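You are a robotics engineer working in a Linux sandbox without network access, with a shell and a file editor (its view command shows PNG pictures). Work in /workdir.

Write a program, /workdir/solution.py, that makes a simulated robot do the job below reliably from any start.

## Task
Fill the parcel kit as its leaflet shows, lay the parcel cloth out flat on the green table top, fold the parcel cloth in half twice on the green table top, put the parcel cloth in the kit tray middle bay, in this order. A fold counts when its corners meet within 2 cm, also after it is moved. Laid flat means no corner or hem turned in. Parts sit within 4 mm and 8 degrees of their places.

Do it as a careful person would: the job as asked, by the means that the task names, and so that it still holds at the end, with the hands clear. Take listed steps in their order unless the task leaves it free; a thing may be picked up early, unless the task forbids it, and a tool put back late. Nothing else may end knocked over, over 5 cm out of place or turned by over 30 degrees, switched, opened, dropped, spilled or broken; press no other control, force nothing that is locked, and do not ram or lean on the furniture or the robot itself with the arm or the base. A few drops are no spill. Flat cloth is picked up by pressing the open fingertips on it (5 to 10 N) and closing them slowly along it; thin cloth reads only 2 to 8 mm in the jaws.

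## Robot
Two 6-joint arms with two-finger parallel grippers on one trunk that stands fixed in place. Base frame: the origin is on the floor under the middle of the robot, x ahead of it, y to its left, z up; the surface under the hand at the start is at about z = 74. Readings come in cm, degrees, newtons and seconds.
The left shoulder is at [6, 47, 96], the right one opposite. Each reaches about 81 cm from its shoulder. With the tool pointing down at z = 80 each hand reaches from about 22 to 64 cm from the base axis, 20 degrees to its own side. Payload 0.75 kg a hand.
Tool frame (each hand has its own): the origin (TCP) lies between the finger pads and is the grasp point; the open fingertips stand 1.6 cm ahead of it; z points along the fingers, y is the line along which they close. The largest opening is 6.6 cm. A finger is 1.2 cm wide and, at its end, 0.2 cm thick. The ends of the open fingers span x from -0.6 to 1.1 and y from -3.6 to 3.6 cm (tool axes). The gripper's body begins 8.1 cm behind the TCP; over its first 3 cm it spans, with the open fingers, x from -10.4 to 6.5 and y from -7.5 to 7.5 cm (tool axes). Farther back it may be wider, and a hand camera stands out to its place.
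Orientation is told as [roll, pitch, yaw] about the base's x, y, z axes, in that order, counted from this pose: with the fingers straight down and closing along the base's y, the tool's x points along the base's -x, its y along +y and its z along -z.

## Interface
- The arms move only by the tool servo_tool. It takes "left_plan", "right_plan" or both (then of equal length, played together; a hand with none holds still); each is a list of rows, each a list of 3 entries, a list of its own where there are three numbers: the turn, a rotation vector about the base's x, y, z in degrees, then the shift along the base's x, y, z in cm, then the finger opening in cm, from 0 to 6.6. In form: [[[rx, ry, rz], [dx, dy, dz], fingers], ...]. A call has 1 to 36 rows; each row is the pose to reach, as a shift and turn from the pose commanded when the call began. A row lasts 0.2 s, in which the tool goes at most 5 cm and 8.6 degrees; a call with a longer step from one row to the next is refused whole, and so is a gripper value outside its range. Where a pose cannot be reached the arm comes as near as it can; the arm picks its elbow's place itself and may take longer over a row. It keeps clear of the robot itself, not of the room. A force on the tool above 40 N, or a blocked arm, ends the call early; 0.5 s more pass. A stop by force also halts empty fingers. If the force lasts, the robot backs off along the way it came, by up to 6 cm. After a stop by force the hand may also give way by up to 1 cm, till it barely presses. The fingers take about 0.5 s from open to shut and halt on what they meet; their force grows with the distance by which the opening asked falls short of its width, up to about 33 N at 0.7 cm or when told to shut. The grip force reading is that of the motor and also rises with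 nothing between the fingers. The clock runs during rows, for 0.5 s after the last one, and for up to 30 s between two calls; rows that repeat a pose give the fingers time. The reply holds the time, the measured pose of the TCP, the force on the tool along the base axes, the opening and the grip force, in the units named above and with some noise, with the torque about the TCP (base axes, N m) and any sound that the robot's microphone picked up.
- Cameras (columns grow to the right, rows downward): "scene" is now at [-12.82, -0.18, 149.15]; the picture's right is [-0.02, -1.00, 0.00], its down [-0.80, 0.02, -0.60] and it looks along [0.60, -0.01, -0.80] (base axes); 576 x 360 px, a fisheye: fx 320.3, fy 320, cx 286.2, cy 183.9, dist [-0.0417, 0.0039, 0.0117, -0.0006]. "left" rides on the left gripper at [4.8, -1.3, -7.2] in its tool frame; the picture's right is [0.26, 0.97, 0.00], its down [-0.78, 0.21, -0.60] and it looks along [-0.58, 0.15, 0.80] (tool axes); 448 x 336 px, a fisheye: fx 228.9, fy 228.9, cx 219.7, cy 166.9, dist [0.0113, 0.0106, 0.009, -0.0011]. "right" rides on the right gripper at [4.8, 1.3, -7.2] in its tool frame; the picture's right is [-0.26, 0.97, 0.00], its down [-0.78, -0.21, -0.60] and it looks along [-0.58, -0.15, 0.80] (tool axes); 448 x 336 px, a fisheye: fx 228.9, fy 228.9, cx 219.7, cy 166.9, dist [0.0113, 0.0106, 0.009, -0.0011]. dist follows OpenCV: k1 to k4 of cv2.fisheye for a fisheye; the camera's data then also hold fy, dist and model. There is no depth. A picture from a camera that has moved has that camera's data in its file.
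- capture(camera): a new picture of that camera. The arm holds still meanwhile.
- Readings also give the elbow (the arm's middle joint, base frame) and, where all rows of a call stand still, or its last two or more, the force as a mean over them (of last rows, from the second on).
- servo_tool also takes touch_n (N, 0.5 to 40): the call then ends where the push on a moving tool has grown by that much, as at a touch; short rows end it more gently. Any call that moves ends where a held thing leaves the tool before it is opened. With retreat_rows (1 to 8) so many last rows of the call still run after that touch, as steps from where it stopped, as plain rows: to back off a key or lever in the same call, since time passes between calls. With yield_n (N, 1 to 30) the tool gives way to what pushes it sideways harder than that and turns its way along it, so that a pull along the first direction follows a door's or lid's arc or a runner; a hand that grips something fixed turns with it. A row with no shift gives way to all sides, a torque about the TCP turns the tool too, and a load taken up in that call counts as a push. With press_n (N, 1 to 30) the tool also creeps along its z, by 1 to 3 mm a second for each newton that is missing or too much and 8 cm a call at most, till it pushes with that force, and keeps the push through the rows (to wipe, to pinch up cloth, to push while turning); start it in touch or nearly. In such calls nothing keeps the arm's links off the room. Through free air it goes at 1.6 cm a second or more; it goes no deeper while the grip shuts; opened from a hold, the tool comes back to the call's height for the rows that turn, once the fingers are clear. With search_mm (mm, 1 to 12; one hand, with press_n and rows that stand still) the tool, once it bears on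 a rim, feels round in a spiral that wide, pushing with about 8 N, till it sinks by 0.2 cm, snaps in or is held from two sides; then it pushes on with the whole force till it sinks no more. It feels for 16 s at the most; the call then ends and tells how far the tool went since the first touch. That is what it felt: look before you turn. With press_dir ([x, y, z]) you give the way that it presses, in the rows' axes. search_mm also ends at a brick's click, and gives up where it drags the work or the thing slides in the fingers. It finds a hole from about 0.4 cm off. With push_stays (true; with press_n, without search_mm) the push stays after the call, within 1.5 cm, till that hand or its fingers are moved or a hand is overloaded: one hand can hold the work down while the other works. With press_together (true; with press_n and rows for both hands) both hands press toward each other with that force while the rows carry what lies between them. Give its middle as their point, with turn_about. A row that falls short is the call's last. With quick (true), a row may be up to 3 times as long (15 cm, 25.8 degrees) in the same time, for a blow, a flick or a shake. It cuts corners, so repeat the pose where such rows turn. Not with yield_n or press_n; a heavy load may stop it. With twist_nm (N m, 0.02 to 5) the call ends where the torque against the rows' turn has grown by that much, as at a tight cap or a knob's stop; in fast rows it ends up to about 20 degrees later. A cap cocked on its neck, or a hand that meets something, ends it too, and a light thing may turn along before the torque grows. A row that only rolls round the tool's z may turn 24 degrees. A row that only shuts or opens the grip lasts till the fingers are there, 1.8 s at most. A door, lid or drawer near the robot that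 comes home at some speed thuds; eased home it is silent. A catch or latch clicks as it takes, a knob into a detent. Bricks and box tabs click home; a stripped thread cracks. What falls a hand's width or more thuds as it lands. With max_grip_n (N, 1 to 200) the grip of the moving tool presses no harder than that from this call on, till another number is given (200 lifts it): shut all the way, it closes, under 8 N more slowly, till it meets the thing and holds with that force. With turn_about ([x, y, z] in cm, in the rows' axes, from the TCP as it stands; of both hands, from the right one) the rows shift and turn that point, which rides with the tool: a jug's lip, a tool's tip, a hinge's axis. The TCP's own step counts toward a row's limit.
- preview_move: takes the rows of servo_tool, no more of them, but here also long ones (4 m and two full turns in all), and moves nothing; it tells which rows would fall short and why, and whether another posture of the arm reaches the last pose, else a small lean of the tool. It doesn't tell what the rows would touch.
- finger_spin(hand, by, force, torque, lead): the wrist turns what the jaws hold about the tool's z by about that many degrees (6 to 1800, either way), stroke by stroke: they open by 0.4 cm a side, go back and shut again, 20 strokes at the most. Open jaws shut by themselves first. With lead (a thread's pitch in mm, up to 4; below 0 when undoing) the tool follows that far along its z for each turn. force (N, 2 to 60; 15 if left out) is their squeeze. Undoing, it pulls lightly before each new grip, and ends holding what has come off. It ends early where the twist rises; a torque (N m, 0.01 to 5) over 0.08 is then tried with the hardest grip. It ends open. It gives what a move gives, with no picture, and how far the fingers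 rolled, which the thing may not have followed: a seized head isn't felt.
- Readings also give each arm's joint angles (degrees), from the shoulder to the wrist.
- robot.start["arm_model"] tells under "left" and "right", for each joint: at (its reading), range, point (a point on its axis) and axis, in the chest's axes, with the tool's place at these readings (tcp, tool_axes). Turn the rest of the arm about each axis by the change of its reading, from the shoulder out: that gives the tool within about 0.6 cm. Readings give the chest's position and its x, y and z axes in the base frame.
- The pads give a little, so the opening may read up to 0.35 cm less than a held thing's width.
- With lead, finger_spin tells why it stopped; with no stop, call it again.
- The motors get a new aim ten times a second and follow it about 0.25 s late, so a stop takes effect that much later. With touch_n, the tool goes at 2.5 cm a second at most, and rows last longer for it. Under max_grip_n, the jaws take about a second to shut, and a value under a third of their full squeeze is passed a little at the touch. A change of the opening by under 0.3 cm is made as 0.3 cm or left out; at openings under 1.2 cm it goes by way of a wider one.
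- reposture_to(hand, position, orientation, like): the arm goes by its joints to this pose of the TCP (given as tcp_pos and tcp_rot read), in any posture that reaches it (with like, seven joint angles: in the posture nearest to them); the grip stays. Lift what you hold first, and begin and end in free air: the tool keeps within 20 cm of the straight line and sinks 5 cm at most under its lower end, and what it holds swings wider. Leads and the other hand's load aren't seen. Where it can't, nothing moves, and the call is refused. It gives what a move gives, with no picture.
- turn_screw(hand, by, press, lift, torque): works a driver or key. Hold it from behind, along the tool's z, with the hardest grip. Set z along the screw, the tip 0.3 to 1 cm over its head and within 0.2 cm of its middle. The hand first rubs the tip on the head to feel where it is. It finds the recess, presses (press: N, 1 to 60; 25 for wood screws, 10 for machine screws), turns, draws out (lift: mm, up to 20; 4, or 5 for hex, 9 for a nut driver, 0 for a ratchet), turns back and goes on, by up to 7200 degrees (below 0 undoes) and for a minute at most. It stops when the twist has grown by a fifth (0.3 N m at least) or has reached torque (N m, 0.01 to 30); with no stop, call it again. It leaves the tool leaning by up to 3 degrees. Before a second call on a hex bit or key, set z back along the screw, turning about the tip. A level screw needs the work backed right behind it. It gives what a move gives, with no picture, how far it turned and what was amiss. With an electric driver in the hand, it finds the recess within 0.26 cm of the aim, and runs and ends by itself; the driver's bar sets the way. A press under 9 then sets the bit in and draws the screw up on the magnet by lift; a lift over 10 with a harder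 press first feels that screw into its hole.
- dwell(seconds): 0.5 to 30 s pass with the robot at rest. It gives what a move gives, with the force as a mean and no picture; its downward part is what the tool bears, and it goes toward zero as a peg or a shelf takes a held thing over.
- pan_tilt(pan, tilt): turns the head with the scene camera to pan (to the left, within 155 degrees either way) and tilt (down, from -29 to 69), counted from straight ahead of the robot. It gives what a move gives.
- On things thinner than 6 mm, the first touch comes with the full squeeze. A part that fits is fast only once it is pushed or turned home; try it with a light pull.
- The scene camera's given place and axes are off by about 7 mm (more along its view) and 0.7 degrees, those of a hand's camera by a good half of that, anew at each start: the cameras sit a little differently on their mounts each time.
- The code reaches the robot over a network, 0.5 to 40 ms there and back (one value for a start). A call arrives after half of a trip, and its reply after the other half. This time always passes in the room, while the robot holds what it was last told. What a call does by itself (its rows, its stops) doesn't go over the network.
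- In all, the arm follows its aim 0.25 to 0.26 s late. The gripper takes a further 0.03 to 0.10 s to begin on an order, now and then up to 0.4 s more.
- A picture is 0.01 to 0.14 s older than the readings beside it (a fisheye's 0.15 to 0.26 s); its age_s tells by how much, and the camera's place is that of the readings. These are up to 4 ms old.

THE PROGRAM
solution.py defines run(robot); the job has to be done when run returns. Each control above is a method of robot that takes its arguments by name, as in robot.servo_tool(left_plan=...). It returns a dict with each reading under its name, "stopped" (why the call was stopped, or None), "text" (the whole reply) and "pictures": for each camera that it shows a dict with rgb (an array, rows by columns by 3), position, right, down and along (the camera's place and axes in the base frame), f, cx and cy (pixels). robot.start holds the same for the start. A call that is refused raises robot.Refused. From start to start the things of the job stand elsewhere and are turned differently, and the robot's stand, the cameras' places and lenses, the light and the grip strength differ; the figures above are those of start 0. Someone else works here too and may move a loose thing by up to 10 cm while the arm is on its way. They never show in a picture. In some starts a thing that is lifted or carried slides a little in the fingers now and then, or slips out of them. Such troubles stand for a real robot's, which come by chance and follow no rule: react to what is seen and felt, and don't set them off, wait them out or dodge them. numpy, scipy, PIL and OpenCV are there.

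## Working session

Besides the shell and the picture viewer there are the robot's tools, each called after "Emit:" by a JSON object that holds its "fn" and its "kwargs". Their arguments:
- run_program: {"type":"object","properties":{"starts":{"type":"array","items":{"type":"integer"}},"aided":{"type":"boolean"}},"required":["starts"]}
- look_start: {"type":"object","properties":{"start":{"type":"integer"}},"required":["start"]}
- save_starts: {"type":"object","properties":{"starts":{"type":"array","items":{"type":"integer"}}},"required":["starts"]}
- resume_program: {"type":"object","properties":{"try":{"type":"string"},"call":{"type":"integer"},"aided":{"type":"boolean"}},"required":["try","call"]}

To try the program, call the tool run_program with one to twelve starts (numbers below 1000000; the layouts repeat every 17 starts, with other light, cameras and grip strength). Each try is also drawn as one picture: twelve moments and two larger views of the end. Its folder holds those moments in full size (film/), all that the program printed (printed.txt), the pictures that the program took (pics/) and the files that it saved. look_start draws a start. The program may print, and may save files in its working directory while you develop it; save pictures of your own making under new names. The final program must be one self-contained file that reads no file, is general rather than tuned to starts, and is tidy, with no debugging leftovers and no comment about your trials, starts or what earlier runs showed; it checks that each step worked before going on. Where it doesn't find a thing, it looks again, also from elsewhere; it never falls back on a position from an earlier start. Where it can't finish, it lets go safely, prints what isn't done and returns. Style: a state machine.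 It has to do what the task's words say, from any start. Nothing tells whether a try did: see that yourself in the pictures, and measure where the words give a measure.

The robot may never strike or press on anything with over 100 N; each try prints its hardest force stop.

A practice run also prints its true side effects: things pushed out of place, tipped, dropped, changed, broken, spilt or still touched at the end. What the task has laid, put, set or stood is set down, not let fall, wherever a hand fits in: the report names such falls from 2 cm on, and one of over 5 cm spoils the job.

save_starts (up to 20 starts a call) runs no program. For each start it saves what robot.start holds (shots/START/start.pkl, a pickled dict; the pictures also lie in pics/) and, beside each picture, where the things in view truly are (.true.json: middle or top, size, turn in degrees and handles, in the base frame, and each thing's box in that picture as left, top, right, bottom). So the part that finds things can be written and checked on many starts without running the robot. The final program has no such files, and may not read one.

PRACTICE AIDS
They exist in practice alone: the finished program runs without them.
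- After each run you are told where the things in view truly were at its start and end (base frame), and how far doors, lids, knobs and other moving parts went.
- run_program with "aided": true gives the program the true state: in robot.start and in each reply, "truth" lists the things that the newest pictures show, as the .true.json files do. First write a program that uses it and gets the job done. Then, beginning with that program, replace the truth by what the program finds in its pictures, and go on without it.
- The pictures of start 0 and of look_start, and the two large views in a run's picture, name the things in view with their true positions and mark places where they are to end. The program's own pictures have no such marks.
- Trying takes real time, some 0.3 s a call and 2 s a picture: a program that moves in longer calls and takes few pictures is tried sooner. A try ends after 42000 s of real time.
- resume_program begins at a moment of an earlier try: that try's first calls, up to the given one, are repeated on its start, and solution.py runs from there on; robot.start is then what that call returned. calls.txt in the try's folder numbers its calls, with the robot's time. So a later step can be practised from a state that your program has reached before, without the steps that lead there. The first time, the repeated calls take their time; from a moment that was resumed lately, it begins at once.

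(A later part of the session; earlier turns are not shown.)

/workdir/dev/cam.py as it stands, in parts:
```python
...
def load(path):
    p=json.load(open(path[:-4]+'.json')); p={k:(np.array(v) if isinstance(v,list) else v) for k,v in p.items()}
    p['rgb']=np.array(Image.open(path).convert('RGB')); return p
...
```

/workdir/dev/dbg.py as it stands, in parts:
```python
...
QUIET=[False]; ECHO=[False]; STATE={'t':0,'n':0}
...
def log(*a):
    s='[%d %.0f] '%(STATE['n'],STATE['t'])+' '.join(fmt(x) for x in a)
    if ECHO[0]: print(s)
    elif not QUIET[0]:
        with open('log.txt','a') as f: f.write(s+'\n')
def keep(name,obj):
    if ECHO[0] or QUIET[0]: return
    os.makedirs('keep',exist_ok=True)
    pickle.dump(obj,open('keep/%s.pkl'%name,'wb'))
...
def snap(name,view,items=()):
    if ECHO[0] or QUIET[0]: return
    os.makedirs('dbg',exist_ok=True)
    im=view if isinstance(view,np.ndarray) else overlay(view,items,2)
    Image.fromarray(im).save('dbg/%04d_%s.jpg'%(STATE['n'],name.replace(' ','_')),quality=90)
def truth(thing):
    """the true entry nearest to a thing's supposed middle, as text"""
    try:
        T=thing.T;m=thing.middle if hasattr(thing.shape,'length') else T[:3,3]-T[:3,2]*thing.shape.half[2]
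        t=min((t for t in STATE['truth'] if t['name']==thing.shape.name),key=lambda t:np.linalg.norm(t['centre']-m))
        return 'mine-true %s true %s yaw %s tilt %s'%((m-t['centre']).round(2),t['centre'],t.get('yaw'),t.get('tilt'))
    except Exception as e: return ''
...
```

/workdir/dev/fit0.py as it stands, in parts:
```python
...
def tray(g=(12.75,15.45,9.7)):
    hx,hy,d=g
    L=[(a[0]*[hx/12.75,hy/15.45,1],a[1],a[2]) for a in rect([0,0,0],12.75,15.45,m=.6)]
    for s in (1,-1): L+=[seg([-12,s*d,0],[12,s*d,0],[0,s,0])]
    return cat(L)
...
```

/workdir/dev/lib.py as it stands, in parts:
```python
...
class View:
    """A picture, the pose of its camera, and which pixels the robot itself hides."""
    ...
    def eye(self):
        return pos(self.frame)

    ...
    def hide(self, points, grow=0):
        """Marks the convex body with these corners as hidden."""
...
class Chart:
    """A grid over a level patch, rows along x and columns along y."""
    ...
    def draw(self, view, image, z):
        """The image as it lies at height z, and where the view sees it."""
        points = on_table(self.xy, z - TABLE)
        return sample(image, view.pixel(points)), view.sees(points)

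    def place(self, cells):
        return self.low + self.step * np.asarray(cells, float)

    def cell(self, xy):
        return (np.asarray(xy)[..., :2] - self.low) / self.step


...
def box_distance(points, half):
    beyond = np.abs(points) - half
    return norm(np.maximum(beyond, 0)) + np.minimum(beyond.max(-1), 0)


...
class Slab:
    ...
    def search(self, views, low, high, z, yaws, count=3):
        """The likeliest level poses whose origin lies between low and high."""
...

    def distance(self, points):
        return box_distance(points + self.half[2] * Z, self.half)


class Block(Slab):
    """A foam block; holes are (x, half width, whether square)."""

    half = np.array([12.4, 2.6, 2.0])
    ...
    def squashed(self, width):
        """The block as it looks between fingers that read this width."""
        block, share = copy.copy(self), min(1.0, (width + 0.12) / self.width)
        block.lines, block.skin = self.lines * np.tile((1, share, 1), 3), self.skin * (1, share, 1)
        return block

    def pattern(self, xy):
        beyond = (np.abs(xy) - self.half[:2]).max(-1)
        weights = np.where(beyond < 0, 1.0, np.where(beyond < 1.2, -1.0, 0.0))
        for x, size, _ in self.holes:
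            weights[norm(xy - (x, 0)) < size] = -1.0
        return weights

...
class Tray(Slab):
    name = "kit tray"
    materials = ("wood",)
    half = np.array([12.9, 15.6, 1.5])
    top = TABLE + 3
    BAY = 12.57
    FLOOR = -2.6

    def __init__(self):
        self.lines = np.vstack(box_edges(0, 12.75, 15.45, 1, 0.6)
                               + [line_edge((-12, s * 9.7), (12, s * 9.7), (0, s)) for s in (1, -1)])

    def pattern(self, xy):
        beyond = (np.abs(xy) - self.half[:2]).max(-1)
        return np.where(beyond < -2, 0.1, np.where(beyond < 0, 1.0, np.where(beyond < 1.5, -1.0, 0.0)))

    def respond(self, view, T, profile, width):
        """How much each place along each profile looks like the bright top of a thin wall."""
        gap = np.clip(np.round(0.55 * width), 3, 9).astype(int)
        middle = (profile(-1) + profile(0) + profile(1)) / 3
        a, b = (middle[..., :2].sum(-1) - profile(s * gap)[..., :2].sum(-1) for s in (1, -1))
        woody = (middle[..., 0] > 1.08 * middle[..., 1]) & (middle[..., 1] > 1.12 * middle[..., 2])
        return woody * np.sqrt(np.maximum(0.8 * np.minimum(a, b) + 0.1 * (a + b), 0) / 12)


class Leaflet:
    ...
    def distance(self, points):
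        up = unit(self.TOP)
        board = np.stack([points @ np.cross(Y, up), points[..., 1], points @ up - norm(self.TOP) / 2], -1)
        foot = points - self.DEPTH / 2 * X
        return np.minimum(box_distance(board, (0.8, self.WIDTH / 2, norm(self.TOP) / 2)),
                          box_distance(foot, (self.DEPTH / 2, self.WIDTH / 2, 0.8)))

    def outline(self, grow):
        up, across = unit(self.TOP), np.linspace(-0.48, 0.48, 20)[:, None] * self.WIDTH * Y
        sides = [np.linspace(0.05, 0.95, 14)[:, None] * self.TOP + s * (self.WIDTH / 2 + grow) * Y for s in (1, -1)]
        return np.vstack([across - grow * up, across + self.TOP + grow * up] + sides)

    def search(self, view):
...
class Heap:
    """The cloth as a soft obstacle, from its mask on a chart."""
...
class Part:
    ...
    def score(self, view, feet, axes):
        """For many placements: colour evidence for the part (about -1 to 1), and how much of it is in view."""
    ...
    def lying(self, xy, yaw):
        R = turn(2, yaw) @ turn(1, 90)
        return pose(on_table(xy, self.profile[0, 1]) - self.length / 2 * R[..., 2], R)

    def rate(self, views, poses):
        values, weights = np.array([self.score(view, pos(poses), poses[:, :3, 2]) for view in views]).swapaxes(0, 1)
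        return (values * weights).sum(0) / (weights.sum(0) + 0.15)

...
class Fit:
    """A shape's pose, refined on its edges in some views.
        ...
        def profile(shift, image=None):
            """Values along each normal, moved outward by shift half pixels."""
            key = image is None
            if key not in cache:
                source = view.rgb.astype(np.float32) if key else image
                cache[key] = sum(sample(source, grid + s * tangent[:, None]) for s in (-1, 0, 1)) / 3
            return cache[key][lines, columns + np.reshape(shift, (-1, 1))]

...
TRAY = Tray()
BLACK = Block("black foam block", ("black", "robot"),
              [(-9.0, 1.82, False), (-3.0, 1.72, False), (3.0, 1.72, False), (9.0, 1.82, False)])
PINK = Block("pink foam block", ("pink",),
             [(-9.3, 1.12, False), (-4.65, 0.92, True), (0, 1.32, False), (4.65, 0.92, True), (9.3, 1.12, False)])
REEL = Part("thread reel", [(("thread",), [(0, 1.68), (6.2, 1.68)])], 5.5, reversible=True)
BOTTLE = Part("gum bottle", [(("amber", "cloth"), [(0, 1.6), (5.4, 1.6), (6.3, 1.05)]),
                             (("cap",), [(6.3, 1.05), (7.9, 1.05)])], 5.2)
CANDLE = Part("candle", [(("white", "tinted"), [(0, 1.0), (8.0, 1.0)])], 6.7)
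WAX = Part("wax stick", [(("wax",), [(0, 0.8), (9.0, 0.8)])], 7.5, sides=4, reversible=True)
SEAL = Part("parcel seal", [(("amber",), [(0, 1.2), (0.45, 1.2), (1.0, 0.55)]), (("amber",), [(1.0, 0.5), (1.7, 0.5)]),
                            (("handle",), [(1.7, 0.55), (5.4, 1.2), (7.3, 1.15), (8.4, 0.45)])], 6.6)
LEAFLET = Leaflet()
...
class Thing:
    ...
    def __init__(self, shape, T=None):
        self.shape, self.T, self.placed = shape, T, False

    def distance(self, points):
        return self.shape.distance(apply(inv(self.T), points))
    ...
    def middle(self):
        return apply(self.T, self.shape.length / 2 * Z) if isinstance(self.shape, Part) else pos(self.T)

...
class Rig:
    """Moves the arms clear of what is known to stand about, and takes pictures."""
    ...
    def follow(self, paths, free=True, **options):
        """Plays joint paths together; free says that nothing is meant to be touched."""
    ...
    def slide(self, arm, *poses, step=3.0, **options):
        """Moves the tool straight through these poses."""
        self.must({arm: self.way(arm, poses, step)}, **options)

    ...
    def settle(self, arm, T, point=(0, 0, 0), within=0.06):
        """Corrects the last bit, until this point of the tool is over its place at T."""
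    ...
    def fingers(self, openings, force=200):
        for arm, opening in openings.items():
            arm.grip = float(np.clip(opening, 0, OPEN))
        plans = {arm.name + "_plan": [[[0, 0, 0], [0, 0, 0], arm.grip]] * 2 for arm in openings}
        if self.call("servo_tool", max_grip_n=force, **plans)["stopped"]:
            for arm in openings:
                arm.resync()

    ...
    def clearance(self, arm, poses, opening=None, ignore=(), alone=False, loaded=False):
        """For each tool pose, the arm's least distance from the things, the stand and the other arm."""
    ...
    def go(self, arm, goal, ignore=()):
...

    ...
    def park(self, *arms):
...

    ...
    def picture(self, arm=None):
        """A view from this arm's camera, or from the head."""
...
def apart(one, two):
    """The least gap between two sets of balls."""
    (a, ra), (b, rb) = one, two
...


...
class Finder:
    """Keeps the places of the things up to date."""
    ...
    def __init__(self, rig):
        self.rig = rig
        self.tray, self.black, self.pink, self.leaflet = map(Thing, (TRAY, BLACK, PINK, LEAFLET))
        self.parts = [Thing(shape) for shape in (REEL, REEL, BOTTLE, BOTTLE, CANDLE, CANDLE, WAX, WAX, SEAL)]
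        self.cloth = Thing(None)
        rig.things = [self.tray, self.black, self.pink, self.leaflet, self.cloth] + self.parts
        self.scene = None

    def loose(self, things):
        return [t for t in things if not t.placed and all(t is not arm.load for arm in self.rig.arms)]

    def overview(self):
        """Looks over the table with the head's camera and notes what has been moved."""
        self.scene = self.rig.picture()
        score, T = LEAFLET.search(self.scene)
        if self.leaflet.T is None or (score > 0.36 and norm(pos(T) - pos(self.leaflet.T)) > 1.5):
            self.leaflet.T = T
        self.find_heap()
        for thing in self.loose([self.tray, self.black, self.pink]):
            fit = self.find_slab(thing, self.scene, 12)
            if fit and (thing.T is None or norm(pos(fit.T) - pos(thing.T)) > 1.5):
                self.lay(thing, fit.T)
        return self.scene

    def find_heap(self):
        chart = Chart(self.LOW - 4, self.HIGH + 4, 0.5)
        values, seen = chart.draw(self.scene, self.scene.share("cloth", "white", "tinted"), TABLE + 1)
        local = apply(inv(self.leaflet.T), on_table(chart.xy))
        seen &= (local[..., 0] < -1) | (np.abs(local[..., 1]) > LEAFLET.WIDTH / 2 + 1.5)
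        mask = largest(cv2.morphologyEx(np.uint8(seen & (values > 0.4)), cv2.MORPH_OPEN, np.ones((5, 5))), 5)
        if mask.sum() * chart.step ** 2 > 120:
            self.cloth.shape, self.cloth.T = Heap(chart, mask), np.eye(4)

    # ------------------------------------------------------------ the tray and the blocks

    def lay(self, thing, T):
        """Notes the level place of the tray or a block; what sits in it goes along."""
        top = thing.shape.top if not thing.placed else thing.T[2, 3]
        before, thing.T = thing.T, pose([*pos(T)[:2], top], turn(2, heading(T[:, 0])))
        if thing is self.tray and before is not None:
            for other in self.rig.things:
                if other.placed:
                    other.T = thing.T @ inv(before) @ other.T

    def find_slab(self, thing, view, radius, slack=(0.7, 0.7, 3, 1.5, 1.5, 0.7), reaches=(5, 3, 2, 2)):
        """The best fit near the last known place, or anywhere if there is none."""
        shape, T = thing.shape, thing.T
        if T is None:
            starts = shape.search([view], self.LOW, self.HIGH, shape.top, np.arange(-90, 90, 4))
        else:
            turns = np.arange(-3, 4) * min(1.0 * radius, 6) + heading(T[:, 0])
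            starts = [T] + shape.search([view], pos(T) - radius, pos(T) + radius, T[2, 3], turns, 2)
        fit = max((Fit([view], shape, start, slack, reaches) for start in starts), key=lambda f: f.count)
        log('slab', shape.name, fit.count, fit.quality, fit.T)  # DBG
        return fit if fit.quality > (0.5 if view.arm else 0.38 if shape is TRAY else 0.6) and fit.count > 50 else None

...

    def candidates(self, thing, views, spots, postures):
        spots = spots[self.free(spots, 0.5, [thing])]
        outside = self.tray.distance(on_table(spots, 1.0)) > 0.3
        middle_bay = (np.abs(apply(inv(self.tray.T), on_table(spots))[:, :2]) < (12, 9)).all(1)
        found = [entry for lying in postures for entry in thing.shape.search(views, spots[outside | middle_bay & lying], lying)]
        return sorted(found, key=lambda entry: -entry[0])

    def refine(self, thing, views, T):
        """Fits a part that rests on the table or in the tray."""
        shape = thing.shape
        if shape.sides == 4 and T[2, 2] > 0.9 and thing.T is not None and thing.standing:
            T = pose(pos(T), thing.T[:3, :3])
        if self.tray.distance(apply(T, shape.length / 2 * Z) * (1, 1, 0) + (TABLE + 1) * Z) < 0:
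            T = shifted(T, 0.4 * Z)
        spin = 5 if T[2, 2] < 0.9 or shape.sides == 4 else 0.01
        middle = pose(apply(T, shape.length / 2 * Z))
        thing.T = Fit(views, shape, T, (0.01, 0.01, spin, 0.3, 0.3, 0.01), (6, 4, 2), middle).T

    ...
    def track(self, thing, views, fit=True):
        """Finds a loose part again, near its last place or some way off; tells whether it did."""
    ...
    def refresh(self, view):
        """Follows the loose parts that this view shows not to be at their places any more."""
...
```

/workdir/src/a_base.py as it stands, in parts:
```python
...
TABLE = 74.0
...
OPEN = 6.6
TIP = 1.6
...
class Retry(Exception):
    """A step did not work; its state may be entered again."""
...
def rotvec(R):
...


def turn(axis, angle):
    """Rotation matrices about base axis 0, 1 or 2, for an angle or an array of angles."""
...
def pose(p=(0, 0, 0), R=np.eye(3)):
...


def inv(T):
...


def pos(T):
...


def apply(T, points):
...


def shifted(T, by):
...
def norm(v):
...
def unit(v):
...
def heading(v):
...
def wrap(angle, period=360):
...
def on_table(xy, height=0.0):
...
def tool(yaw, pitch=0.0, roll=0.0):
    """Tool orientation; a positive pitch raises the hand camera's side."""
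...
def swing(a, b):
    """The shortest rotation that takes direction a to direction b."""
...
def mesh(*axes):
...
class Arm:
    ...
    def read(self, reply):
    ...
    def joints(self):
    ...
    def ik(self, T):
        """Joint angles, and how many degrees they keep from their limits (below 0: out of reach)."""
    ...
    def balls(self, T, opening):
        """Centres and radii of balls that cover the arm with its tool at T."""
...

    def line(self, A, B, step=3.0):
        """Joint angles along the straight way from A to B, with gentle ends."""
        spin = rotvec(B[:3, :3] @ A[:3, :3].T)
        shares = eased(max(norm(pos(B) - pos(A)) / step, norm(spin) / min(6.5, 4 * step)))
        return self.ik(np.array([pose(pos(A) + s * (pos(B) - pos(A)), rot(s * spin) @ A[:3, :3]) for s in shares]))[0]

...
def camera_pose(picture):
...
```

```bash
cd /workdir && python3 - <<'E'
import re
p='src/b_vision.py'; s=open(p).read()
s=s.replace('''    def pattern(self, xy):
        beyond = (np.abs(xy) - self.half[:2]).max(-1)
        return np.where(beyond < -2, 0.1,''','''    def distance(self, points):
        bay = box_distance(points - (50 + self.FLOOR) * Z, (*self.MIDDLE_BAY, 50))
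        return np.maximum(super().distance(points), -bay)

    def pattern(self, xy):
        beyond = (np.abs(xy) - self.half[:2]).max(-1)
        return np.where(beyond < -2, 0.1,''')
s=s.replace('''    BAY = 12.57
''','''    SIDE_BAY = 12.57
    MIDDLE_BAY = (12.5, 9.45)
''')
s=s.replace('''    def distance(self, points):
        return box_distance(points + self.half[2] * Z, self.half)
''','''    def distance(self, points):
        return box_distance(points + self.half[2] * Z, self.half)

    def beside(self, T, spots):
        """How far these spots lie outside its outline."""
        return box_distance(apply(inv(T), on_table(spots))[..., :2], self.half[:2])
''')
open(p,'w').write(s)

p='src/d_rig.py'; s=open(p).read()
s=s.replace('''        self.shape, self.T, self.placed = shape, T, False
''','''        self.shape, self.T, self.placed = shape, T, False
        self.handled = 0
''')
open(p,'w').write(s)

p='src/e_find.py'; s=open(p).read()
s=s.replace('''    def find_slab(self, thing, view, radius, slack=(0.7, 0.7, 3, 1.5, 1.5, 0.7), reaches=(5, 3, 2, 2)):''',
'''    def find_slab(self, thing, view, radius, slack=(0.7, 0.7, 3, 1.5, 1.5, 0.7), reaches=(5, 3, 2, 2), least=None):''')
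s=s.replace('''        return fit if fit.quality > (0.5 if view.arm else 0.38 if shape is TRAY else 0.6) and fit.count > 50 else None''',
'''        least = least or (0.5 if view.arm else 0.38 if shape is TRAY else 0.6)
        return fit if fit.quality > least and fit.count > 100 * min(least, 0.5) else None''')
s=s.replace('''        outside = self.tray.distance(on_table(spots, 1.0)) > 0.3
''','''        outside = TRAY.beside(self.tray.T, spots) > 0.3
''')
s=s.replace('''        if self.tray.distance(apply(T, shape.length / 2 * Z) * (1, 1, 0) + (TABLE + 1) * Z) < 0:
''','''        if TRAY.beside(self.tray.T, apply(T, shape.length / 2 * Z)) < 0:
''')
open(p,'w').write(s)
E
cat > src/f_kit.py <<'E'
# ---------------------------------------------------------------- filling the kit

class Slot:
    """A place for a shape in a host, whose top is the rim of that place."""

    def __init__(self, shape, host, place):
        self.shape, self.host, self.place, self.thing = shape, host, place, None
        self.spins = np.arange(0, 360, 180 if isinstance(shape, Block) else 90 if shape.sides == 4 else 15)

    @property
    def T(self):
        return self.host.T @ pose(self.place)


def lowest_tip(poses, opening=0.0):
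    return apply(poses, mesh((-0.6, 1.1), (-opening / 2, opening / 2), [TIP]))[..., 2].min(-1)


def backed(poses, distance):
    return poses @ pose(-distance * Z)


def wide(shape):
    return min(OPEN, shape.width + 2.2)


def holds(arm, shape):
    return -shape.give < arm.width - shape.width < 0.35


def grasps(shape, T):
    """Tool poses that hold a shape lying or standing at T, their costs, and a label for how it sits in the hand."""
    if isinstance(shape, Block):
        along, yaw, pitch = mesh(np.arange(-8, 9, 2), (0, 180), (-40, -25, -12, 0, 12, 25, 35)).T
        poses = pose(along[:, None] * X, tool(yaw, pitch))
        poses[:, 2, 3] = (-1.1 if T[2, 3] > shape.top + 0.2 else -1.7) - lowest_tip(poses)
        return T @ poses, np.abs(along) / 3 + np.abs(pitch - 5) / 40, np.arange(len(poses))
    if T[2, 2] > 0.9:
        yaws = heading(T[:, 0]) + np.arange(0, 360, 90 if shape.sides == 4 else 15)
        yaw, pitch = mesh(yaws, np.arange(-75, 46, 15)).T
        poses = pose(apply(T, shape.grip * Z), tool(yaw, pitch)) @ pose((-0.2, 0, -0.3))
        return poses, (pitch / 30) ** 2 + 0.3 * (pitch < 0), pitch
    height, yaw, pitch, roll = mesh((shape.grip - 0.7, shape.length / 2 + 0.5), heading(T[:, 2]) + np.array([0, 180]),
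                                    (-60, -45, -35, -20, 0, 20, 35), (0, -12, 12, -24, 24)).T
    poses = pose(apply(T, height[:, None] * Z), tool(yaw, 0, roll) @ turn(1, pitch)) @ pose((-0.2, 0, -0.7))
    surface = T[2, 3] - shape.profile[0, 1]
    sunk = np.maximum(0, surface + 0.25 - lowest_tip(poses, 0.8 * wide(shape)))
    poses[:, :3, 3] += sunk[:, None] * (Z + np.tan(np.radians(roll))[:, None] * -turn(2, yaw)[..., 1])
    costs = np.abs(pitch) / 90 + (shape.grip - height) / 8 + (roll / 12) ** 2
    return poses, costs, 1000 * height + yaw + pitch / 1000


def gripped(shape, held):
    """The pose in the hand once the fingers have squared it up."""
    axis = held[:3, 0 if isinstance(shape, Block) else 2]
    R = swing(axis, unit(axis * (1, 0, 1))) @ held[:3, :3]
    if isinstance(shape, Block):
        R = swing(R[:, 1], np.sign(R[1, 1]) * Y) @ R
    elif shape.sides == 4:
        R = R @ turn(2, wrap(heading(R[1]), 90))
    return pose(pos(held) * (1, 0, 1), R)


def carried(shape, before, after):
    """The level move that takes a shape from one pose to the other, or None if it is a large one."""
    if abs(before[2, 2] - after[2, 2]) > 0.3:
        return None
    if isinstance(shape, Block):
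        centre, spin = np.zeros(3), wrap(heading(after[:, 0]) - heading(before[:, 0]), 180)
    elif before[2, 2] < 0.9:
        centre = shape.length / 2 * Z
        spin = wrap(heading(after[:, 2]) - heading(before[:, 2]), 180 if shape.reversible else 360)
    else:
        centre, spin = np.zeros(3), wrap(heading(after[:, 0]) - heading(before[:, 0]), 90) * (shape.sides == 4)
    a, b = apply(before, centre), apply(after, centre)
    return pose(b, turn(2, spin)) @ pose(-a) if norm(b - a) < 1.5 and abs(spin) < 20 else None


class Kit:
    """Takes the blocks and parts and seats them, in the leaflet's order."""

    def __init__(self, rig, finder):
        self.rig, self.finder = rig, finder
        self.slots = [Slot(shape, finder.tray, (0, side * TRAY.SIDE_BAY, TRAY.FLOOR + 4))
                      for shape, side in ((BLACK, 1), (PINK, -1))]
        for shape, block, holes in ((REEL, finder.black, (0, 3)), (BOTTLE, finder.black, (1, 2)),
                                    (CANDLE, finder.pink, (0, 4)), (WAX, finder.pink, (1, 3)), (SEAL, finder.pink, (2,))):
            self.slots += [Slot(shape, block, (block.shape.holes[k][0], 0, -4)) for k in holes]

    @property
    def slot(self):
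        return next((slot for slot in self.slots if not slot.thing), None)

    # ------------------------------------------------------------ planning

    def effort(self, arm, poses, starts, opening, ignore):
        """What it costs to bring the tool from starts to poses; infinite where it cannot."""
        (q, margin), (q_start, margin_start) = arm.ik(poses), arm.ik(starts)
        margin = np.minimum(margin, margin_start)
        able = (margin > 1) & (np.abs(q - q_start).max(-1) < 60)
        gaps = np.full(len(poses), np.inf)
        for share in (0, 0.25, 1):
            if able.any():
                ways = shifted(poses[able], share * (pos(starts) - pos(poses))[able])
                gaps[able] = np.minimum(gaps[able], self.rig.clearance(arm, ways, opening, ignore, alone=True))
                able &= gaps > 0.05
        return np.where(able, 1.2 * np.maximum(0, 1.8 - gaps) ** 2 + np.maximum(0, 1 - margin / 10)
                        + np.abs(q[:, 5] - arm.joints[5]) / 250, np.inf)

    def picks(self, arm, thing):
        """The best (cost, tool pose, pose in the hand) for each way to hold the thing, cheapest first."""
        shape, best = thing.shape, {}
        variants = [thing.T]
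        if not thing.standing and shape.reversible:
            variants.append(thing.T @ pose(shape.length * Z, turn(0, 180)))
        for k, T in enumerate(variants):
            poses, costs, labels = grasps(shape, T)
            costs = costs + self.effort(arm, poses, backed(poses, 7), wide(shape), [thing])
            for n in np.argsort(costs)[:np.isfinite(costs).sum()]:
                if (k, labels[n]) not in best:
                    best[k, labels[n]] = costs[n], poses[n], gripped(shape, inv(poses[n]) @ T)
        return sorted(best.values(), key=lambda entry: entry[0])

    def seat_pose(self, held, spins):
        poses = self.slot.T @ pose(R=turn(2, spins)) @ inv(held)
        poses[..., 2, 3] += np.maximum(0.05, self.slot.host.T[2, 3] + 0.25 - lowest_tip(poses))
        return poses

    def seating(self, helds):
        """For each pose in the right hand, the cost and the spin of the best way to seat it."""
        slot = self.slot
        poses = self.seat_pose(np.array(helds)[:, None], slot.spins).reshape(-1, 4, 4)
        costs = self.effort(self.rig.right, poses, shifted(poses, 7 * Z), min(OPEN, slot.shape.width + 1.0),
                            [slot.host, self.finder.tray])
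        costs = (costs + 20 * (poses[:, 2, 2] > -0.75)).reshape(len(helds), -1)
        return costs.min(1), slot.spins[costs.argmin(1)]

    def free_spots(self, thing):
        """Spots on the table for a thing, their costs and the room around them, best first."""
        finder = self.finder
        spots = mesh(np.arange(24, 58, 1.5), np.arange(-45, 45, 1.5))
        others = [t for t in self.rig.things if t.T is not None and t is not thing]
        room = np.min([t.distance(on_table(spots, 1.0)) for t in others] + [TRAY.beside(finder.tray.T, spots)], 0)
        room = np.minimum(room, spots[:, 0] - finder.front + 3)
        reach = norm(spots - self.rig.right.shoulder[:2])
        costs = (np.maximum(0, reach - 55) / 4 + 3 * (reach > 68) + np.maximum(0, 7 - room) ** 2 / 8
                 + np.maximum(0, 29 - spots[:, 0]) / 6 + norm(spots - thing.middle[:2]) / 100)
        if thing.shape is not self.slot.shape:
            costs += 5 * (norm(spots - thing.middle[:2]) < 10)
        order = np.argsort(np.where(room > 2.8, costs, np.inf))[:(room > 2.8).sum()]
        return spots[order], costs[order], room[order]

    def staging(self, arm, thing, held, free):
        """The cost and the thing's pose for the best free spot from which the right hand can take it."""
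        shape, (spots, costs, room) = thing.shape, free
        postures = [(0, 2.8, pose(4 * Z))] if isinstance(shape, Block) else [
            (0, 2.8, np.eye(4)), (8, 6.5, shifted(shape.lying((0, 0), 0), -TABLE * Z))]
        for extra, need, posture in postures:
            grasp = posture @ inv(held)
            if grasp[2, 2] > -0.2 or lowest_tip(grasp) < 0:
                continue
            roomy = np.flatnonzero(room > need)
            for batch in (roomy[:12], roomy[12:80:2], roomy[80::4]):
                index, spins = mesh(batch, np.arange(0, 360, 15)).T
                places = pose(on_table(spots[index]), turn(2, spins))
                able = np.flatnonzero(arm.ik(places @ grasp)[1] > 4)
                if isinstance(shape, Block):
                    able = able[self.finder.vacant(apply(places[able] @ posture, shape.skin)[..., :2], thing)]
                able = able[::1 + len(able) // 150]
                poses = places[able] @ grasp
                total = costs[index[able]] + self.effort(arm, poses, backed(poses, 7), wide(shape), [thing])
                if np.isfinite(total).any():
                    return extra + total.min(), places[able[total.argmin()]] @ posture
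        return np.inf, None

    def handover(self, block, left_ways):
        """The best (cost, left way, block's pose in the air, pose in the right hand) for passing a block on."""
        left, right = self.rig.arms
        poses, costs, _ = grasps(block.shape, np.eye(4))
        costs = costs + self.seating(inv(poses))[0]
        x, y, z, yaw = mesh((33, 29, 38), (0, -5, 5), (93, 97), np.arange(0, 360, 22.5)).T
        stages = pose(np.c_[x, y, z], turn(2, yaw))
        takers = [(costs[k], poses[k], right.hand(poses[k]), right.ik(stages @ poses[k])[1] > 1)
                  for k in np.argsort(costs)[:np.isfinite(costs).sum()]]
        givers = [(way, left.hand(inv(way[2])), left.ik(stages @ inv(way[2]))[1] > 1) for way in left_ways]
        pairs = sorted(itertools.product(givers, takers), key=lambda pair: pair[0][0][0] + pair[1][0])
        for (way, left_hand, left_able), (cost, taking, right_hand, right_able) in pairs:
            giving, near = inv(way[2]), stages[left_able & right_able]
            if not len(near) or norm(pos(giving) - pos(taking)) < 5 or apart(left_hand, right_hand) < 2.5:
                continue
            efforts = sum(self.effort(arm, near @ T, backed(near @ T, 8), OPEN, [block])
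                          for arm, T in ((left, giving), (right, taking)))
            for k in np.argsort(efforts)[:4]:
                if np.isfinite(efforts[k]) and apart(left.balls(near[k] @ giving, OPEN),
                                                     right.balls(near[k] @ taking, OPEN)) > 2.2:
                    return way[0] + cost + efforts[k], way, near[k], inv(taking)
        return np.inf, None, None, None

    def plan(self, thing):
        """The cheapest (cost, arm, tool pose, next state) with which to take a thing."""
        left, right = self.rig.arms
        wanted = thing.shape is self.slot.shape
        detour = 4 * thing.standing + 6 * thing.handled
        ways = {right: self.picks(right, thing)}
        plans = [(np.inf, None, None, None)]
        if wanted and thing.standing and ways[right]:
            extras = self.seating([held for _, _, held in ways[right]])[0]
            plans += [(cost + extra, right, T, "seat") for (cost, T, _), extra in zip(ways[right], extras)]
        best = min(plans, key=lambda p: p[0])
        if best[0] < max(detour, 1):
            return best
        ways[left] = self.picks(left, thing)
        if wanted and isinstance(thing.shape, Block):
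            cost, way, _, _ = self.handover(thing, ways[left])
            if cost + 2 < best[0]:
                best = (cost + 2, left, way[1], "pass on")
            detour += 20
        free = self.free_spots(thing)
        for cost, T, held, arm in sorted((way + (arm,) for arm in ways for way in ways[arm]), key=lambda w: w[0])[:40]:
            if cost + detour + 0.5 < best[0]:
                total = cost + detour + self.staging(arm, thing, held, free)[0]
                best = min(best, (total, arm, T, "set down"), key=lambda p: p[0])
        return best

    def choose(self):
        """The thing to take next and its plan: one for the next slot, or else one that stands in its way."""
        loose = [t for t in self.finder.loose([self.finder.black, self.finder.pink] + self.finder.parts)
                 if t.T is not None]
        wanted = sorted((t for t in loose if t.shape is self.slot.shape),
                        key=lambda t: norm(t.middle - self.rig.right.shoulder) + 30 * (not t.standing))
        if not wanted:
            raise Retry(f"no {self.slot.shape.name} is in sight")
        neighbours = sorted((t for t in loose if t not in wanted), key=lambda t: t.distance(wanted[0].middle))
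        for thing in wanted + neighbours[:3]:
            plan = self.plan(thing)
            log('plan', thing.shape.name, thing.T, plan[0], plan[1] and plan[1].name, plan[2:])  # DBG
            if plan[1]:
                return thing, plan
        raise Retry(f"no hand can get at the {self.slot.shape.name}")

    # ------------------------------------------------------------ taking

    def spot(self, thing, view):
        """Measures where a thing on the table is now."""
        finder = self.finder
        if isinstance(thing.shape, Part):
            return finder.track(thing, [view])
        fit = (finder.find_slab(thing, view, 1, (0.3, 0.3, 2, 0.5, 0.5, 0.1), least=0.33)
               or finder.find_slab(thing, view, 12, (0.3, 0.3, 2, 1.5, 1.5, 0.1), least=0.33))
        if fit:
            finder.lay(thing, fit.T)
        return bool(fit)

    def take(self):
        """Picks up the next thing; tells what is to be done with it."""
        rig = self.rig
        thing, (_, arm, grasp, errand) = self.choose()
        shape = thing.shape
        rig.park(rig.other(arm))
        arm.grip = wide(shape)
        rig.go(arm, backed(grasp, 7))
        for _ in range(3):
            before, view = thing.T, rig.picture(arm)
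            if not self.spot(thing, view):
                snap('lost', view, [(shape, before)])  # DBG
                self.finder.lose(thing)
                raise Retry(f"the {shape.name} is not where it was")
            log('spot', shape.name, thing.T, pos(thing.T) - pos(before), dbg.truth(thing), 'grasp', grasp)  # DBG
            snap('spot', view, [(shape, thing.T)])  # DBG
            self.finder.refresh(view)
            change = carried(shape, before, thing.T)
            if change is None:
                return "take"
            grasp = change @ grasp
            if norm(apply(change, thing.middle) - thing.middle) < 0.6:
                break
        if not np.isfinite(self.effort(arm, grasp[None], backed(grasp, 4)[None], wide(shape), [thing])[0]):
            return "take"
        rig.slide(arm, backed(grasp, 4), grasp, step=2.0)
        self.grip(arm, thing)
        rig.slide(arm, shifted(arm.tcp, 5 * Z), step=2.0)
        self.inspect(arm)
        return errand

    def grip(self, arm, thing):
        self.rig.fingers({arm: 0}, thing.shape.squeeze)
        log('grip', thing.shape.name, arm.width, thing.shape.width, arm.force)  # DBG
        if not holds(arm, thing.shape):
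            width = arm.width
            self.let_go(arm, wide(thing.shape))
            raise Retry(f"the fingers shut to {width} cm, not on the {thing.shape.name}")
        T = thing.T
        if not thing.standing and thing.shape.reversible and apply(inv(T), pos(arm.tcp))[2] < thing.shape.length / 2:
            T = T @ pose(thing.shape.length * Z, turn(0, 180))
        arm.load = thing
        arm.held = arm.taken = gripped(thing.shape, inv(arm.tcp) @ T)

    def let_go(self, arm, opening, away=7):
        self.rig.fingers({arm: opening})
        arm.load = None
        self.rig.slide(arm, backed(arm.tcp, away), step=2.0)

    def inspect(self, arm):
        """Measures how the load sits in the fingers; gives the view, with the load hidden."""
        thing, tcp = arm.load, arm.tcp
        shape = thing.shape
        if not holds(arm, shape):
            raise Retry(f"the {shape.name} has left the fingers")
        view = self.rig.picture(arm)
        T = tcp @ arm.taken
        if isinstance(shape, Block):
            shape = shape.squashed(arm.width)
            starts = [tcp @ pose((x, 0, z), turn(1, tilt)) @ arm.taken
                      for x, z, tilt in ((0, 0, 0), (0, 0.6, 0), (0, 0, 6), (0, 0, -6), (0.7, 0, 0), (-0.7, 0, 0))]
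            firm, loose = (1, 1, 1, 0.2, 0.1, 0.1), (2, 4, 1.5, 0.5, 0.15, 0.4)
        else:
            x, z, tilt = mesh(np.linspace(-0.6, 0.6, 9), np.linspace(-0.5, 1.5, 9), np.linspace(-24, 24, 13)).T
            poses = tcp @ pose(np.c_[x, 0 * x, z], turn(1, tilt)) @ arm.taken
            scores = shape.rate([view], poses) - 0.03 * (np.abs(x) + np.abs(z) + np.abs(tilt) / 15)
            starts = [T, tcp @ arm.held] + [poses[k] for k in np.argsort(-scores)[:2]]
            firm, loose = (0.5, 0.7, 0.01, 0.1, 0.06, 0.05), (0.7, 4, 0.01, 0.25, 0.08, 0.5)
        fit = Fit([view], shape, T, firm, (5, 3, 2), tcp, 1.0)
        slipped = max((Fit([view], shape, start, loose, (8, 5, 3, 2), tcp) for start in starts), key=lambda f: f.count)
        log('inspect', shape.name, [(f.count, round(f.quality, 2), (pos(f.T) - pos(T)) @ tcp[:3, :3], rotvec(f.T[:3, :3] @ T[:3, :3].T) @ tcp[:3, :3]) for f in (fit, slipped)])  # DBG
        if slipped.quality > max(0.35, fit.quality + 0.13):
            fit, arm.taken = slipped, inv(tcp) @ slipped.T
        if fit.quality > 0.25:
            arm.held = inv(tcp) @ fit.T
        thing.T = tcp @ arm.held
        log('   held', fit is slipped, dbg.truth(thing))  # DBG
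        snap('inspect', view, [(shape, T), (shape, thing.T)]); keep('inspect%04d' % dbg.STATE['n'], (view.rgb, view.lens, view.frame, view.hidden, view.reference, tcp, T, shape.name, arm.width))  # DBG
        view.hide(apply(thing.T, shape.skin), 5)
        return view

    # ------------------------------------------------------------ passing on

    def pass_block(self):
        rig, (left, right) = self.rig, self.rig.arms
        block = left.load
        _, _, stage, held = self.handover(block, [(0, None, left.held)])
        if stage is None:
            raise Retry("the hands cannot meet on the block")
        rig.go(left, stage @ inv(left.held))
        self.inspect(left)
        right.grip = OPEN
        rig.go(right, backed(block.T @ inv(held), 7))
        view = rig.picture(right)
        fit = Fit([view], block.shape.squashed(left.width), block.T, (1, 1, 1, 0.3, 0.3, 0.2), (8, 5, 3, 2), trust=1.0)
        log('pass', fit.count, fit.quality, block.T, fit.T); snap('pass', view, [(block.shape.squashed(left.width), fit.T)])  # DBG
        if not holds(left, block.shape):
            raise Retry(f"the {block.shape.name} has left the fingers")
        block.T = fit.T if fit.quality > 0.35 else block.T
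        grasp = block.T @ inv(held)
        rig.slide(right, backed(grasp, 3), grasp, step=1.5)
        self.grip(right, block)
        self.let_go(left, OPEN, 8)
        rig.park(left)

    def set_down(self, arm):
        rig, thing = self.rig, arm.load
        _, target = self.staging(arm, thing, arm.held, self.free_spots(thing))
        if target is None:
            raise Retry(f"no free spot for the {thing.shape.name}")
        rig.go(arm, shifted(target @ inv(arm.held), 3 * Z))
        self.inspect(arm)
        goal = target @ inv(arm.held)
        rig.slide(arm, shifted(goal, 1.0 * Z), step=2.0)
        rig.slide(arm, goal, step=0.6, free=False)
        log('set down', target, pos(arm.tcp) - pos(goal), arm.force, goal)  # DBG
        thing.T = target
        thing.handled += thing.standing
        self.let_go(arm, wide(thing.shape))

    # ------------------------------------------------------------ seating

    def sight_host(self, arm):
        """Measures the load, and the place of what it goes into; tells whether that was found at rest."""
        host = self.slot.host
        view = self.inspect(arm)
        view.floor = host.T[2, 3] - 0.5
        for other in self.rig.things:
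            if other.placed and isinstance(other.shape, Part):
                view.hide(apply(other.T, other.shape.skin * (1.15, 1.15, 1)), 2)
        fit = Fit([view], host.shape, host.T, (0.3, 0.3, 0.7, 0.2, 0.2, 0.08), (6, 4, 2))
        log('host', fit.count, fit.quality, pos(fit.T) - pos(host.T), rotvec(fit.T[:3, :3] @ host.T[:3, :3].T), dbg.truth(host)); snap('host', view, [(host.shape, fit.T)])  # DBG
        if fit.quality < 0.3:
            fit = self.finder.find_slab(host, view, 3, (0.3, 0.3, 1.5, 0.5, 0.5, 0.08), least=0.3)
        if not fit:
            raise Retry(f"the {host.shape.name} is not where it was")
        moved = norm(pos(fit.T)[:2] - pos(host.T)[:2])
        self.finder.lay(host, fit.T)
        return moved < 0.7

    def seat(self):
        rig, arm, slot = self.rig, self.rig.right, self.slot
        thing = arm.load
        (cost,), (spin,) = self.seating([arm.held])
        if not np.isfinite(cost):
            raise Retry(f"the {slot.shape.name} sits badly in the hand")

        def over(height):
            """The tool pose with the load's lowest point so high above the rim."""
            T = self.seat_pose(arm.held, spin)
            return shifted(T, (slot.host.T[2, 3] + height - apply(T @ arm.held, slot.shape.skin)[:, 2].min()) * Z)

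        rig.go(arm, over(3.0))
        for _ in range(4):
            if self.sight_host(arm):
                rig.slide(arm, over(0.45), step=1.5)
                rig.settle(arm, over(0.45), pos(arm.held))
                if self.lower(arm, over(-0.7)) and self.lower(arm, self.seat_pose(arm.held, spin)):
                    break
            rig.slide(arm, over(3.0), step=1.5)
        else:
            raise Retry(f"the {slot.shape.name} does not go in")
        if not holds(arm, slot.shape):
            raise Retry(f"the {slot.shape.name} has left the fingers")
        thing.T, thing.placed, slot.thing = slot.T @ pose(R=turn(2, spin)), True, thing
        rig.fingers({arm: slot.shape.width + 1.0})
        arm.load = None
        home = self.press(arm, thing) if isinstance(slot.shape, Block) else True
        rig.slide(arm, shifted(arm.tcp, 6 * Z), step=2.0)
        if not (home and self.shows(slot, rig.picture(arm))):
            thing.placed, slot.thing = False, None
            self.finder.lose(thing)
            raise Retry(f"the {slot.shape.name} is not in its place")
        log('seated', slot.shape.name, dbg.truth(thing))  # DBG

    def lower(self, arm, goal):
        """Lowers the tool; tells whether it got there."""
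        stopped = self.rig.follow({arm: self.rig.way(arm, [goal], 0.8)}, free=False)
        log('lower', pos(arm.tcp) - pos(goal), arm.force, arm.width)  # DBG
        return not stopped and arm.tcp[2, 3] - goal[2, 3] < 0.35

    def press(self, arm, block):
        """Pushes a block level with a fingertip on each side of its top; tells whether it is down."""
        touching = shifted(arm.tcp, (block.T[2, 3] - lowest_tip(arm.tcp)) * Z)
        self.rig.slide(arm, shifted(touching, 1.5 * Z), step=2.0)
        self.rig.fingers({arm: 4.0})
        self.lower(arm, shifted(touching, -0.3 * Z))
        return arm.tcp[2, 3] - touching[2, 3] < 0.4

    def shows(self, slot, view):
        """Whether this view shows the slot's thing in its place."""
        thing = slot.thing
        view.floor = slot.host.T[2, 3]
        if isinstance(slot.shape, Block):
            fit = Fit([view], slot.shape, thing.T, (0.5, 0.3, 0.7, 0.2, 0.2, 0.1), (6, 4, 2))
            log('shows', fit.count, fit.quality, pos(fit.T) - pos(thing.T)); snap('shows', view, [(slot.shape, fit.T)])  # DBG
            if fit.quality > 0.3:
                self.finder.lay(thing, fit.T)
            return fit.quality > 0.2
        value = slot.shape.score(view, pos(thing.T)[None], thing.T[None, :3, 2])[0][0]
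        log('shows', slot.shape.name, value); snap('shows', view, [(slot.shape, thing.T)])  # DBG
        return value > 0.1


E
python3 - <<'E'
p='/workdir/src/a_base.py'; s=open(p).read()
s=s.replace('''    def line(self, A, B, step=3.0):''','''    def hand(self, T):
        """The balls that cover the open hand alone."""
        centres, radii = self.balls(T, OPEN)
        return centres[:-14], radii[:-14]

    def line(self, A, B, step=3.0):''')
open(p,'w').write(s)
p='/workdir/src/e_find.py'; s=open(p).read()
s=s.replace('''        self.scene = None

''','''        self.scene = self.trace = None
        self.front = 22.0

''')
s=s.replace('''    def overview(self):''','''    def lose(self, thing):
        self.trace, thing.T = thing.middle, None

    def overview(self):''')
s=s.replace('''        self.find_heap()
        for thing''','''        self.find_heap()
        self.find_front()
        for thing''')
s=s.replace('''    # ------------------------------------------------------------ the tray and the blocks
''','''    def find_front(self):
        """Notes where the table top begins."""
        chart = Chart((16, -40), (26, 40), 0.25)
        green, seen = chart.draw(self.scene, self.scene.share("table"), TABLE)
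        rows = np.flatnonzero((green * seen).mean(1) > 0.25)
        if len(rows):
            self.front = chart.xy[rows[0], 0, 0]
        log('front', self.front)  # DBG

    # ------------------------------------------------------------ the tray and the blocks
''')
s=s.replace('''    def candidates(self, thing''','''    def vacant(self, outlines, thing):
        """Which of these outlines lie on the table, clear of everything but the thing itself."""
        others = [t for t in self.rig.things if t.T is not None and t is not thing]
        room = np.min([t.distance(on_table(outlines, 1.0)) for t in others] + [TRAY.beside(self.tray.T, outlines)], 0)
        return ((room > 1.5) & (outlines[..., 0] > self.front)).all(-1)

    def candidates(self, thing''')
open(p,'w').write(s)
E
cat > dev/t11.py <<'E'
# offline planner test on the true layouts; argv: starts, optional seed for shuffling things
import sys,pickle,json,glob,time; sys.path.insert(0,'/workdir/dev')
import dbg; dbg.QUIET[0]=True
from lib import *
class R: pass
def build(s):
    r=R(); r.start=pickle.load(open(f'/workdir/shots/{s}/start.pkl','rb')); rig=Rig(r); f=Finder(rig); kit=Kit(rig,f)
    ts={}
    for fn in sorted(glob.glob(f'/workdir/shots/{s}/pics/*.true.json')):
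        for t in json.load(open(fn)): ts[(t['name'],tuple(t.get('centre',t.get('top',[]))))]=t
    f.scene=View(r.start['pictures']['scene'],camera_pose(r.start['pictures']['scene']))
    f.leaflet.T=LEAFLET.search(f.scene)[1]; f.find_front()
    for (n,c),t in ts.items():
        if n=='kit tray': f.tray.T=pose([*c[:2],77])
        if n=='parcel cloth':
            ch=Chart(f.LOW-4,f.HIGH+4,.5); m=np.zeros(ch.xy.shape[:2],np.uint8)
            cv2.fillConvexPoly(m,cv2.convexHull(np.int32(ch.cell(np.array(t['corners']+t['own_corners']))[:,::-1])),1)
            f.cloth.shape,f.cloth.T=Heap(ch,m>0),np.eye(4)
        for b in (f.black,f.pink):
            if n==b.shape.name: b.T=pose([*c[:2],78],turn(2,t['yaw']+90))
        p=next((p for p in f.parts if p.shape.name==n and p.T is None),None)
        if p: p.T=p.shape.lying(np.array(c[:2]),t['yaw']) if n=='wax stick' else pose(on_table(c[:2]))
    for a in rig.arms: a.q=a.ik(a.park)[0]
    return rig,f,kit
def play(rig,f,kit):
    out=[];worst=0
    for _ in range(40):
        if not kit.slot: break
        t0=time.process_time()
        try: thing,(cost,arm,T,err)=kit.choose()
        except Retry as e: out.append('FAIL '+str(e)+str([t.middle.round(1) for t in f.parts if t.T is not None and t.shape is kit.slot.shape]));break
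        worst=max(worst,time.process_time()-t0)
        TT=thing.T
        if not thing.standing and thing.shape.reversible and apply(inv(TT),pos(T))[2]<thing.shape.length/2: TT=TT@pose(thing.shape.length*Z,turn(0,180))
        held=gripped(thing.shape,inv(T)@TT)
        tilt=np.degrees(np.arccos(-T[2,2]))
        out.append('%s:%s%.0f/%.0f'%(thing.shape.name.split()[0][:4],arm.name[0].upper() if err!='seat' else '',cost,tilt))
        if err=='set down':
            thing.T=kit.staging(arm,thing,held,kit.free_spots(thing))[1]; thing.handled+=thing.standing
            if thing.T is None: out.append('NOSPOT');break
            out[-1]+='>' if thing.standing else '>lie'
        else:
            sl=kit.slot; thing.T,thing.placed,sl.thing=sl.T,True,thing
    return ' '.join(out)+' | %.1fs'%worst
if __name__=='__main__':
    for s in eval(sys.argv[1]):
        rig,f,kit=build(s); print(s,'front',f.front,[t.shape.name for t in rig.things if t.T is None],play(rig,f,kit),flush=True)
E
python3 dev/build.py && (python3 dev/t11.py "range(0,17,2)" > /tmp/a.txt 2>&1 & python3 dev/t11.py "range(1,17,2)" > /tmp/b.txt 2>&1; wait; cat /tmp/a.txt /tmp/b.txt)
```

```text
Traceback (most recent call last):
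  File "/workdir/dev/t11.py", line 47, in <module>
    rig,f,kit=build(s); print(s,'front',f.front,[t.shape.name for t in rig.things if t.T is None],play(rig,f,kit),flush=True)
              ~~~~~^^^
  File "/workdir/dev/t11.py", line 10, in build
    for t in json.load(open(fn)): ts[(t['name'],tuple(t.get('centre',t.get('top',[]))))]=t
                                      ~^^^^^^^^
TypeError: string indices must be integers, not 'str'
Traceback (most recent call last):
  File "/workdir/dev/t11.py", line 47, in <module>
    rig,f,kit=build(s); print(s,'front',f.front,[t.shape.name for t in rig.things if t.T is None],play(rig,f,kit),flush=True)
              ~~~~~^^^
  File "/workdir/dev/t11.py", line 10, in build
    for t in json.load(open(fn)): ts[(t['name'],tuple(t.get('centre',t.get('top',[]))))]=t
                                      ~^^^^^^^^
TypeError: string indices must be integers, not 'str'
```

```bash
cd /workdir && sed -i "s/for t in json.load(open(fn)):/for t in json.load(open(fn))['things']:/" dev/t11.py && export OMP_NUM_THREADS=1 && (python3 dev/t11.py "range(0,17,2)" > /tmp/a.txt 2>&1 & python3 dev/t11.py "range(1,17,2)" > /tmp/b.txt 2>&1; wait; cat /tmp/a.txt /tmp/b.txt)
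```

```text
0 front 22.5 [] blac:L7/25 pink:L7/25 thre:L5/15> thre:0/0 thre:L5/15> thre:0/0 gum:0/0 gum:0/0 cand:0/0 cand:L6/15> cand:0/0 wax:L1/35> wax:0/0 wax:L2/23> wax:0/0 parc:L4/0> parc:0/0 | 2.4s
2 front 23.0 [] blac:L7/25 pink:L7/25 thre:2/30 thre:L5/0> thre:0/0 gum:0/0 gum:0/0 cand:0/15 cand:L4/0> cand:0/0 wax:L4/23> wax:0/0 wax:L1/35> wax:0/0 parc:0/0 | 1.0s
4 front 22.5 [] blac:L7/25 pink:L7/35 thre:0/0 thre:1/15 gum:0/0 gum:0/0 cand:0/0 cand:0/0 wax:R1/20> wax:0/0 wax:R1/35> wax:0/0 parc:0/0 | 1.9s
6 front 23.0 [] blac:L7/12 pink:L7/25 thre:1/15 thre:L5/0> thre:0/0 gum:0/0 gum:0/0 cand:0/0 cand:1/15 wax:R4/23> wax:0/0 wax:L1/35> wax:0/0 parc:0/0 | 2.4s
8 front 23.25 [] blac:L7/35 pink:L7/25 thre:0/0 thre:1/15 gum:0/0 gum:0/0 cand:0/0 cand:2/30 wax:R1/20> wax:0/0 wax:R1/35> wax:0/0 parc:0/0 | 1.9s
10 front 23.0 [] blac:L7/25 pink:L7/35 thre:2/30 thre:2/30 gum:0/0 gum:0/0 cand:0/0 cand:L5/0> cand:0/0 wax:R7/31> wax:0/0 wax:R2/37> wax:0/0 parc:0/0 | 1.8s
12 front 23.5 [] blac:L7/25 pink:L7/35 thre:1/15 thre:L5/0> thre:0/0 gum:0/0 gum:2/30 cand:0/0 cand:2/30 wax:R1/35> wax:0/0 wax:R1/35> wax:0/0 parc:0/0 | 1.6s
14 front 23.0 [] blac:L7/25 pink:L7/25 thre:1/0 thre:L6/15> thre:0/0 gum:1/15 gum:0/0 cand:0/0 cand:1/15 wax:R1/20> wax:0/0 wax:R1/20> wax:0/0 parc:0/0 | 1.9s
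16 front 22.75 [] blac:L7/35 pink:L7/35 thre:0/0 thre:L5/0> thre:0/0 gum:0/0 gum:0/0 cand:0/0 cand:1/15 wax:L2/45> wax:0/0 wax:R1/35> wax:0/0 parc:L4/0> parc:0/0 | 1.6s
1 front 22.5 [] blac:L7/35 pink:L7/25 thre:1/15 thre:L5/15> thre:0/0 gum:0/0 gum:L10/45> gum:0/0 cand:0/0 cand:L5/15> cand:0/0 wax:R1/20> wax:0/0 wax:L1/35> wax:0/0 parc:0/0 | 2.1s
3 front 23.0 [] blac:L7/35 pink:L7/35 thre:1/15 thre:L6/15> thre:0/0 gum:0/0 gum:0/0 cand:0/0 cand:0/0 wax:L6/42> wax:0/0 wax:L1/20> wax:0/0 parc:0/0 | 1.5s
5 front 22.75 [] blac:L7/25 pink:L7/25 thre:0/0 thre:L4/0> thre:0/0 gum:0/0 gum:1/15 cand:0/0 cand:0/0 wax:R1/35> wax:0/0 wax:R6/31> wax:0/0 parc:0/0 | 0.8s
7 front 23.25 [] blac:L7/25 pink:L7/35 thre:L5/0> thre:0/0 thre:L7/30> thre:0/0 gum:0/0 gum:1/15 cand:0/15 cand:L5/0> cand:0/0 wax:L1/20> wax:0/0 wax:L1/20> wax:0/0 parc:0/0 | 0.6s
9 front 23.5 [] blac:L7/25 pink:L7/25 thre:2/30 thre:L6/15> thre:0/0 gum:0/0 gum:1/0 cand:0/0 cand:1/15 wax:L2/23> wax:0/0 wax:L1/35> wax:0/0 parc:0/0 | 2.2s
11 front 23.0 [] blac:L7/25 pink:L7/25 thre:1/15 thre:L6/0> thre:0/0 gum:0/0 gum:L5/0> gum:1/0 cand:0/0 cand:1/15 wax:L1/35> wax:0/0 wax:L4/23> wax:0/0 parc:0/0 | 1.5s
13 front 23.0 [] blac:L7/25 pink:L7/35 thre:1/0 thre:1/15 gum:1/15 gum:0/0 cand:0/0 cand:1/15 wax:R5/42> wax:0/0 wax:L1/35> wax:0/0 parc:0/0 | 2.4s
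15 front 22.75 [] blac:L9/25 pink:L7/35 thre:1/15 thre:L4/0> thre:0/0 gum:1/0 gum:3/0 cand:0/0 cand:0/0 wax:R1/20> wax:0/0 wax:L8/31> wax:0/0 parc:0/0 | 0.6s
```

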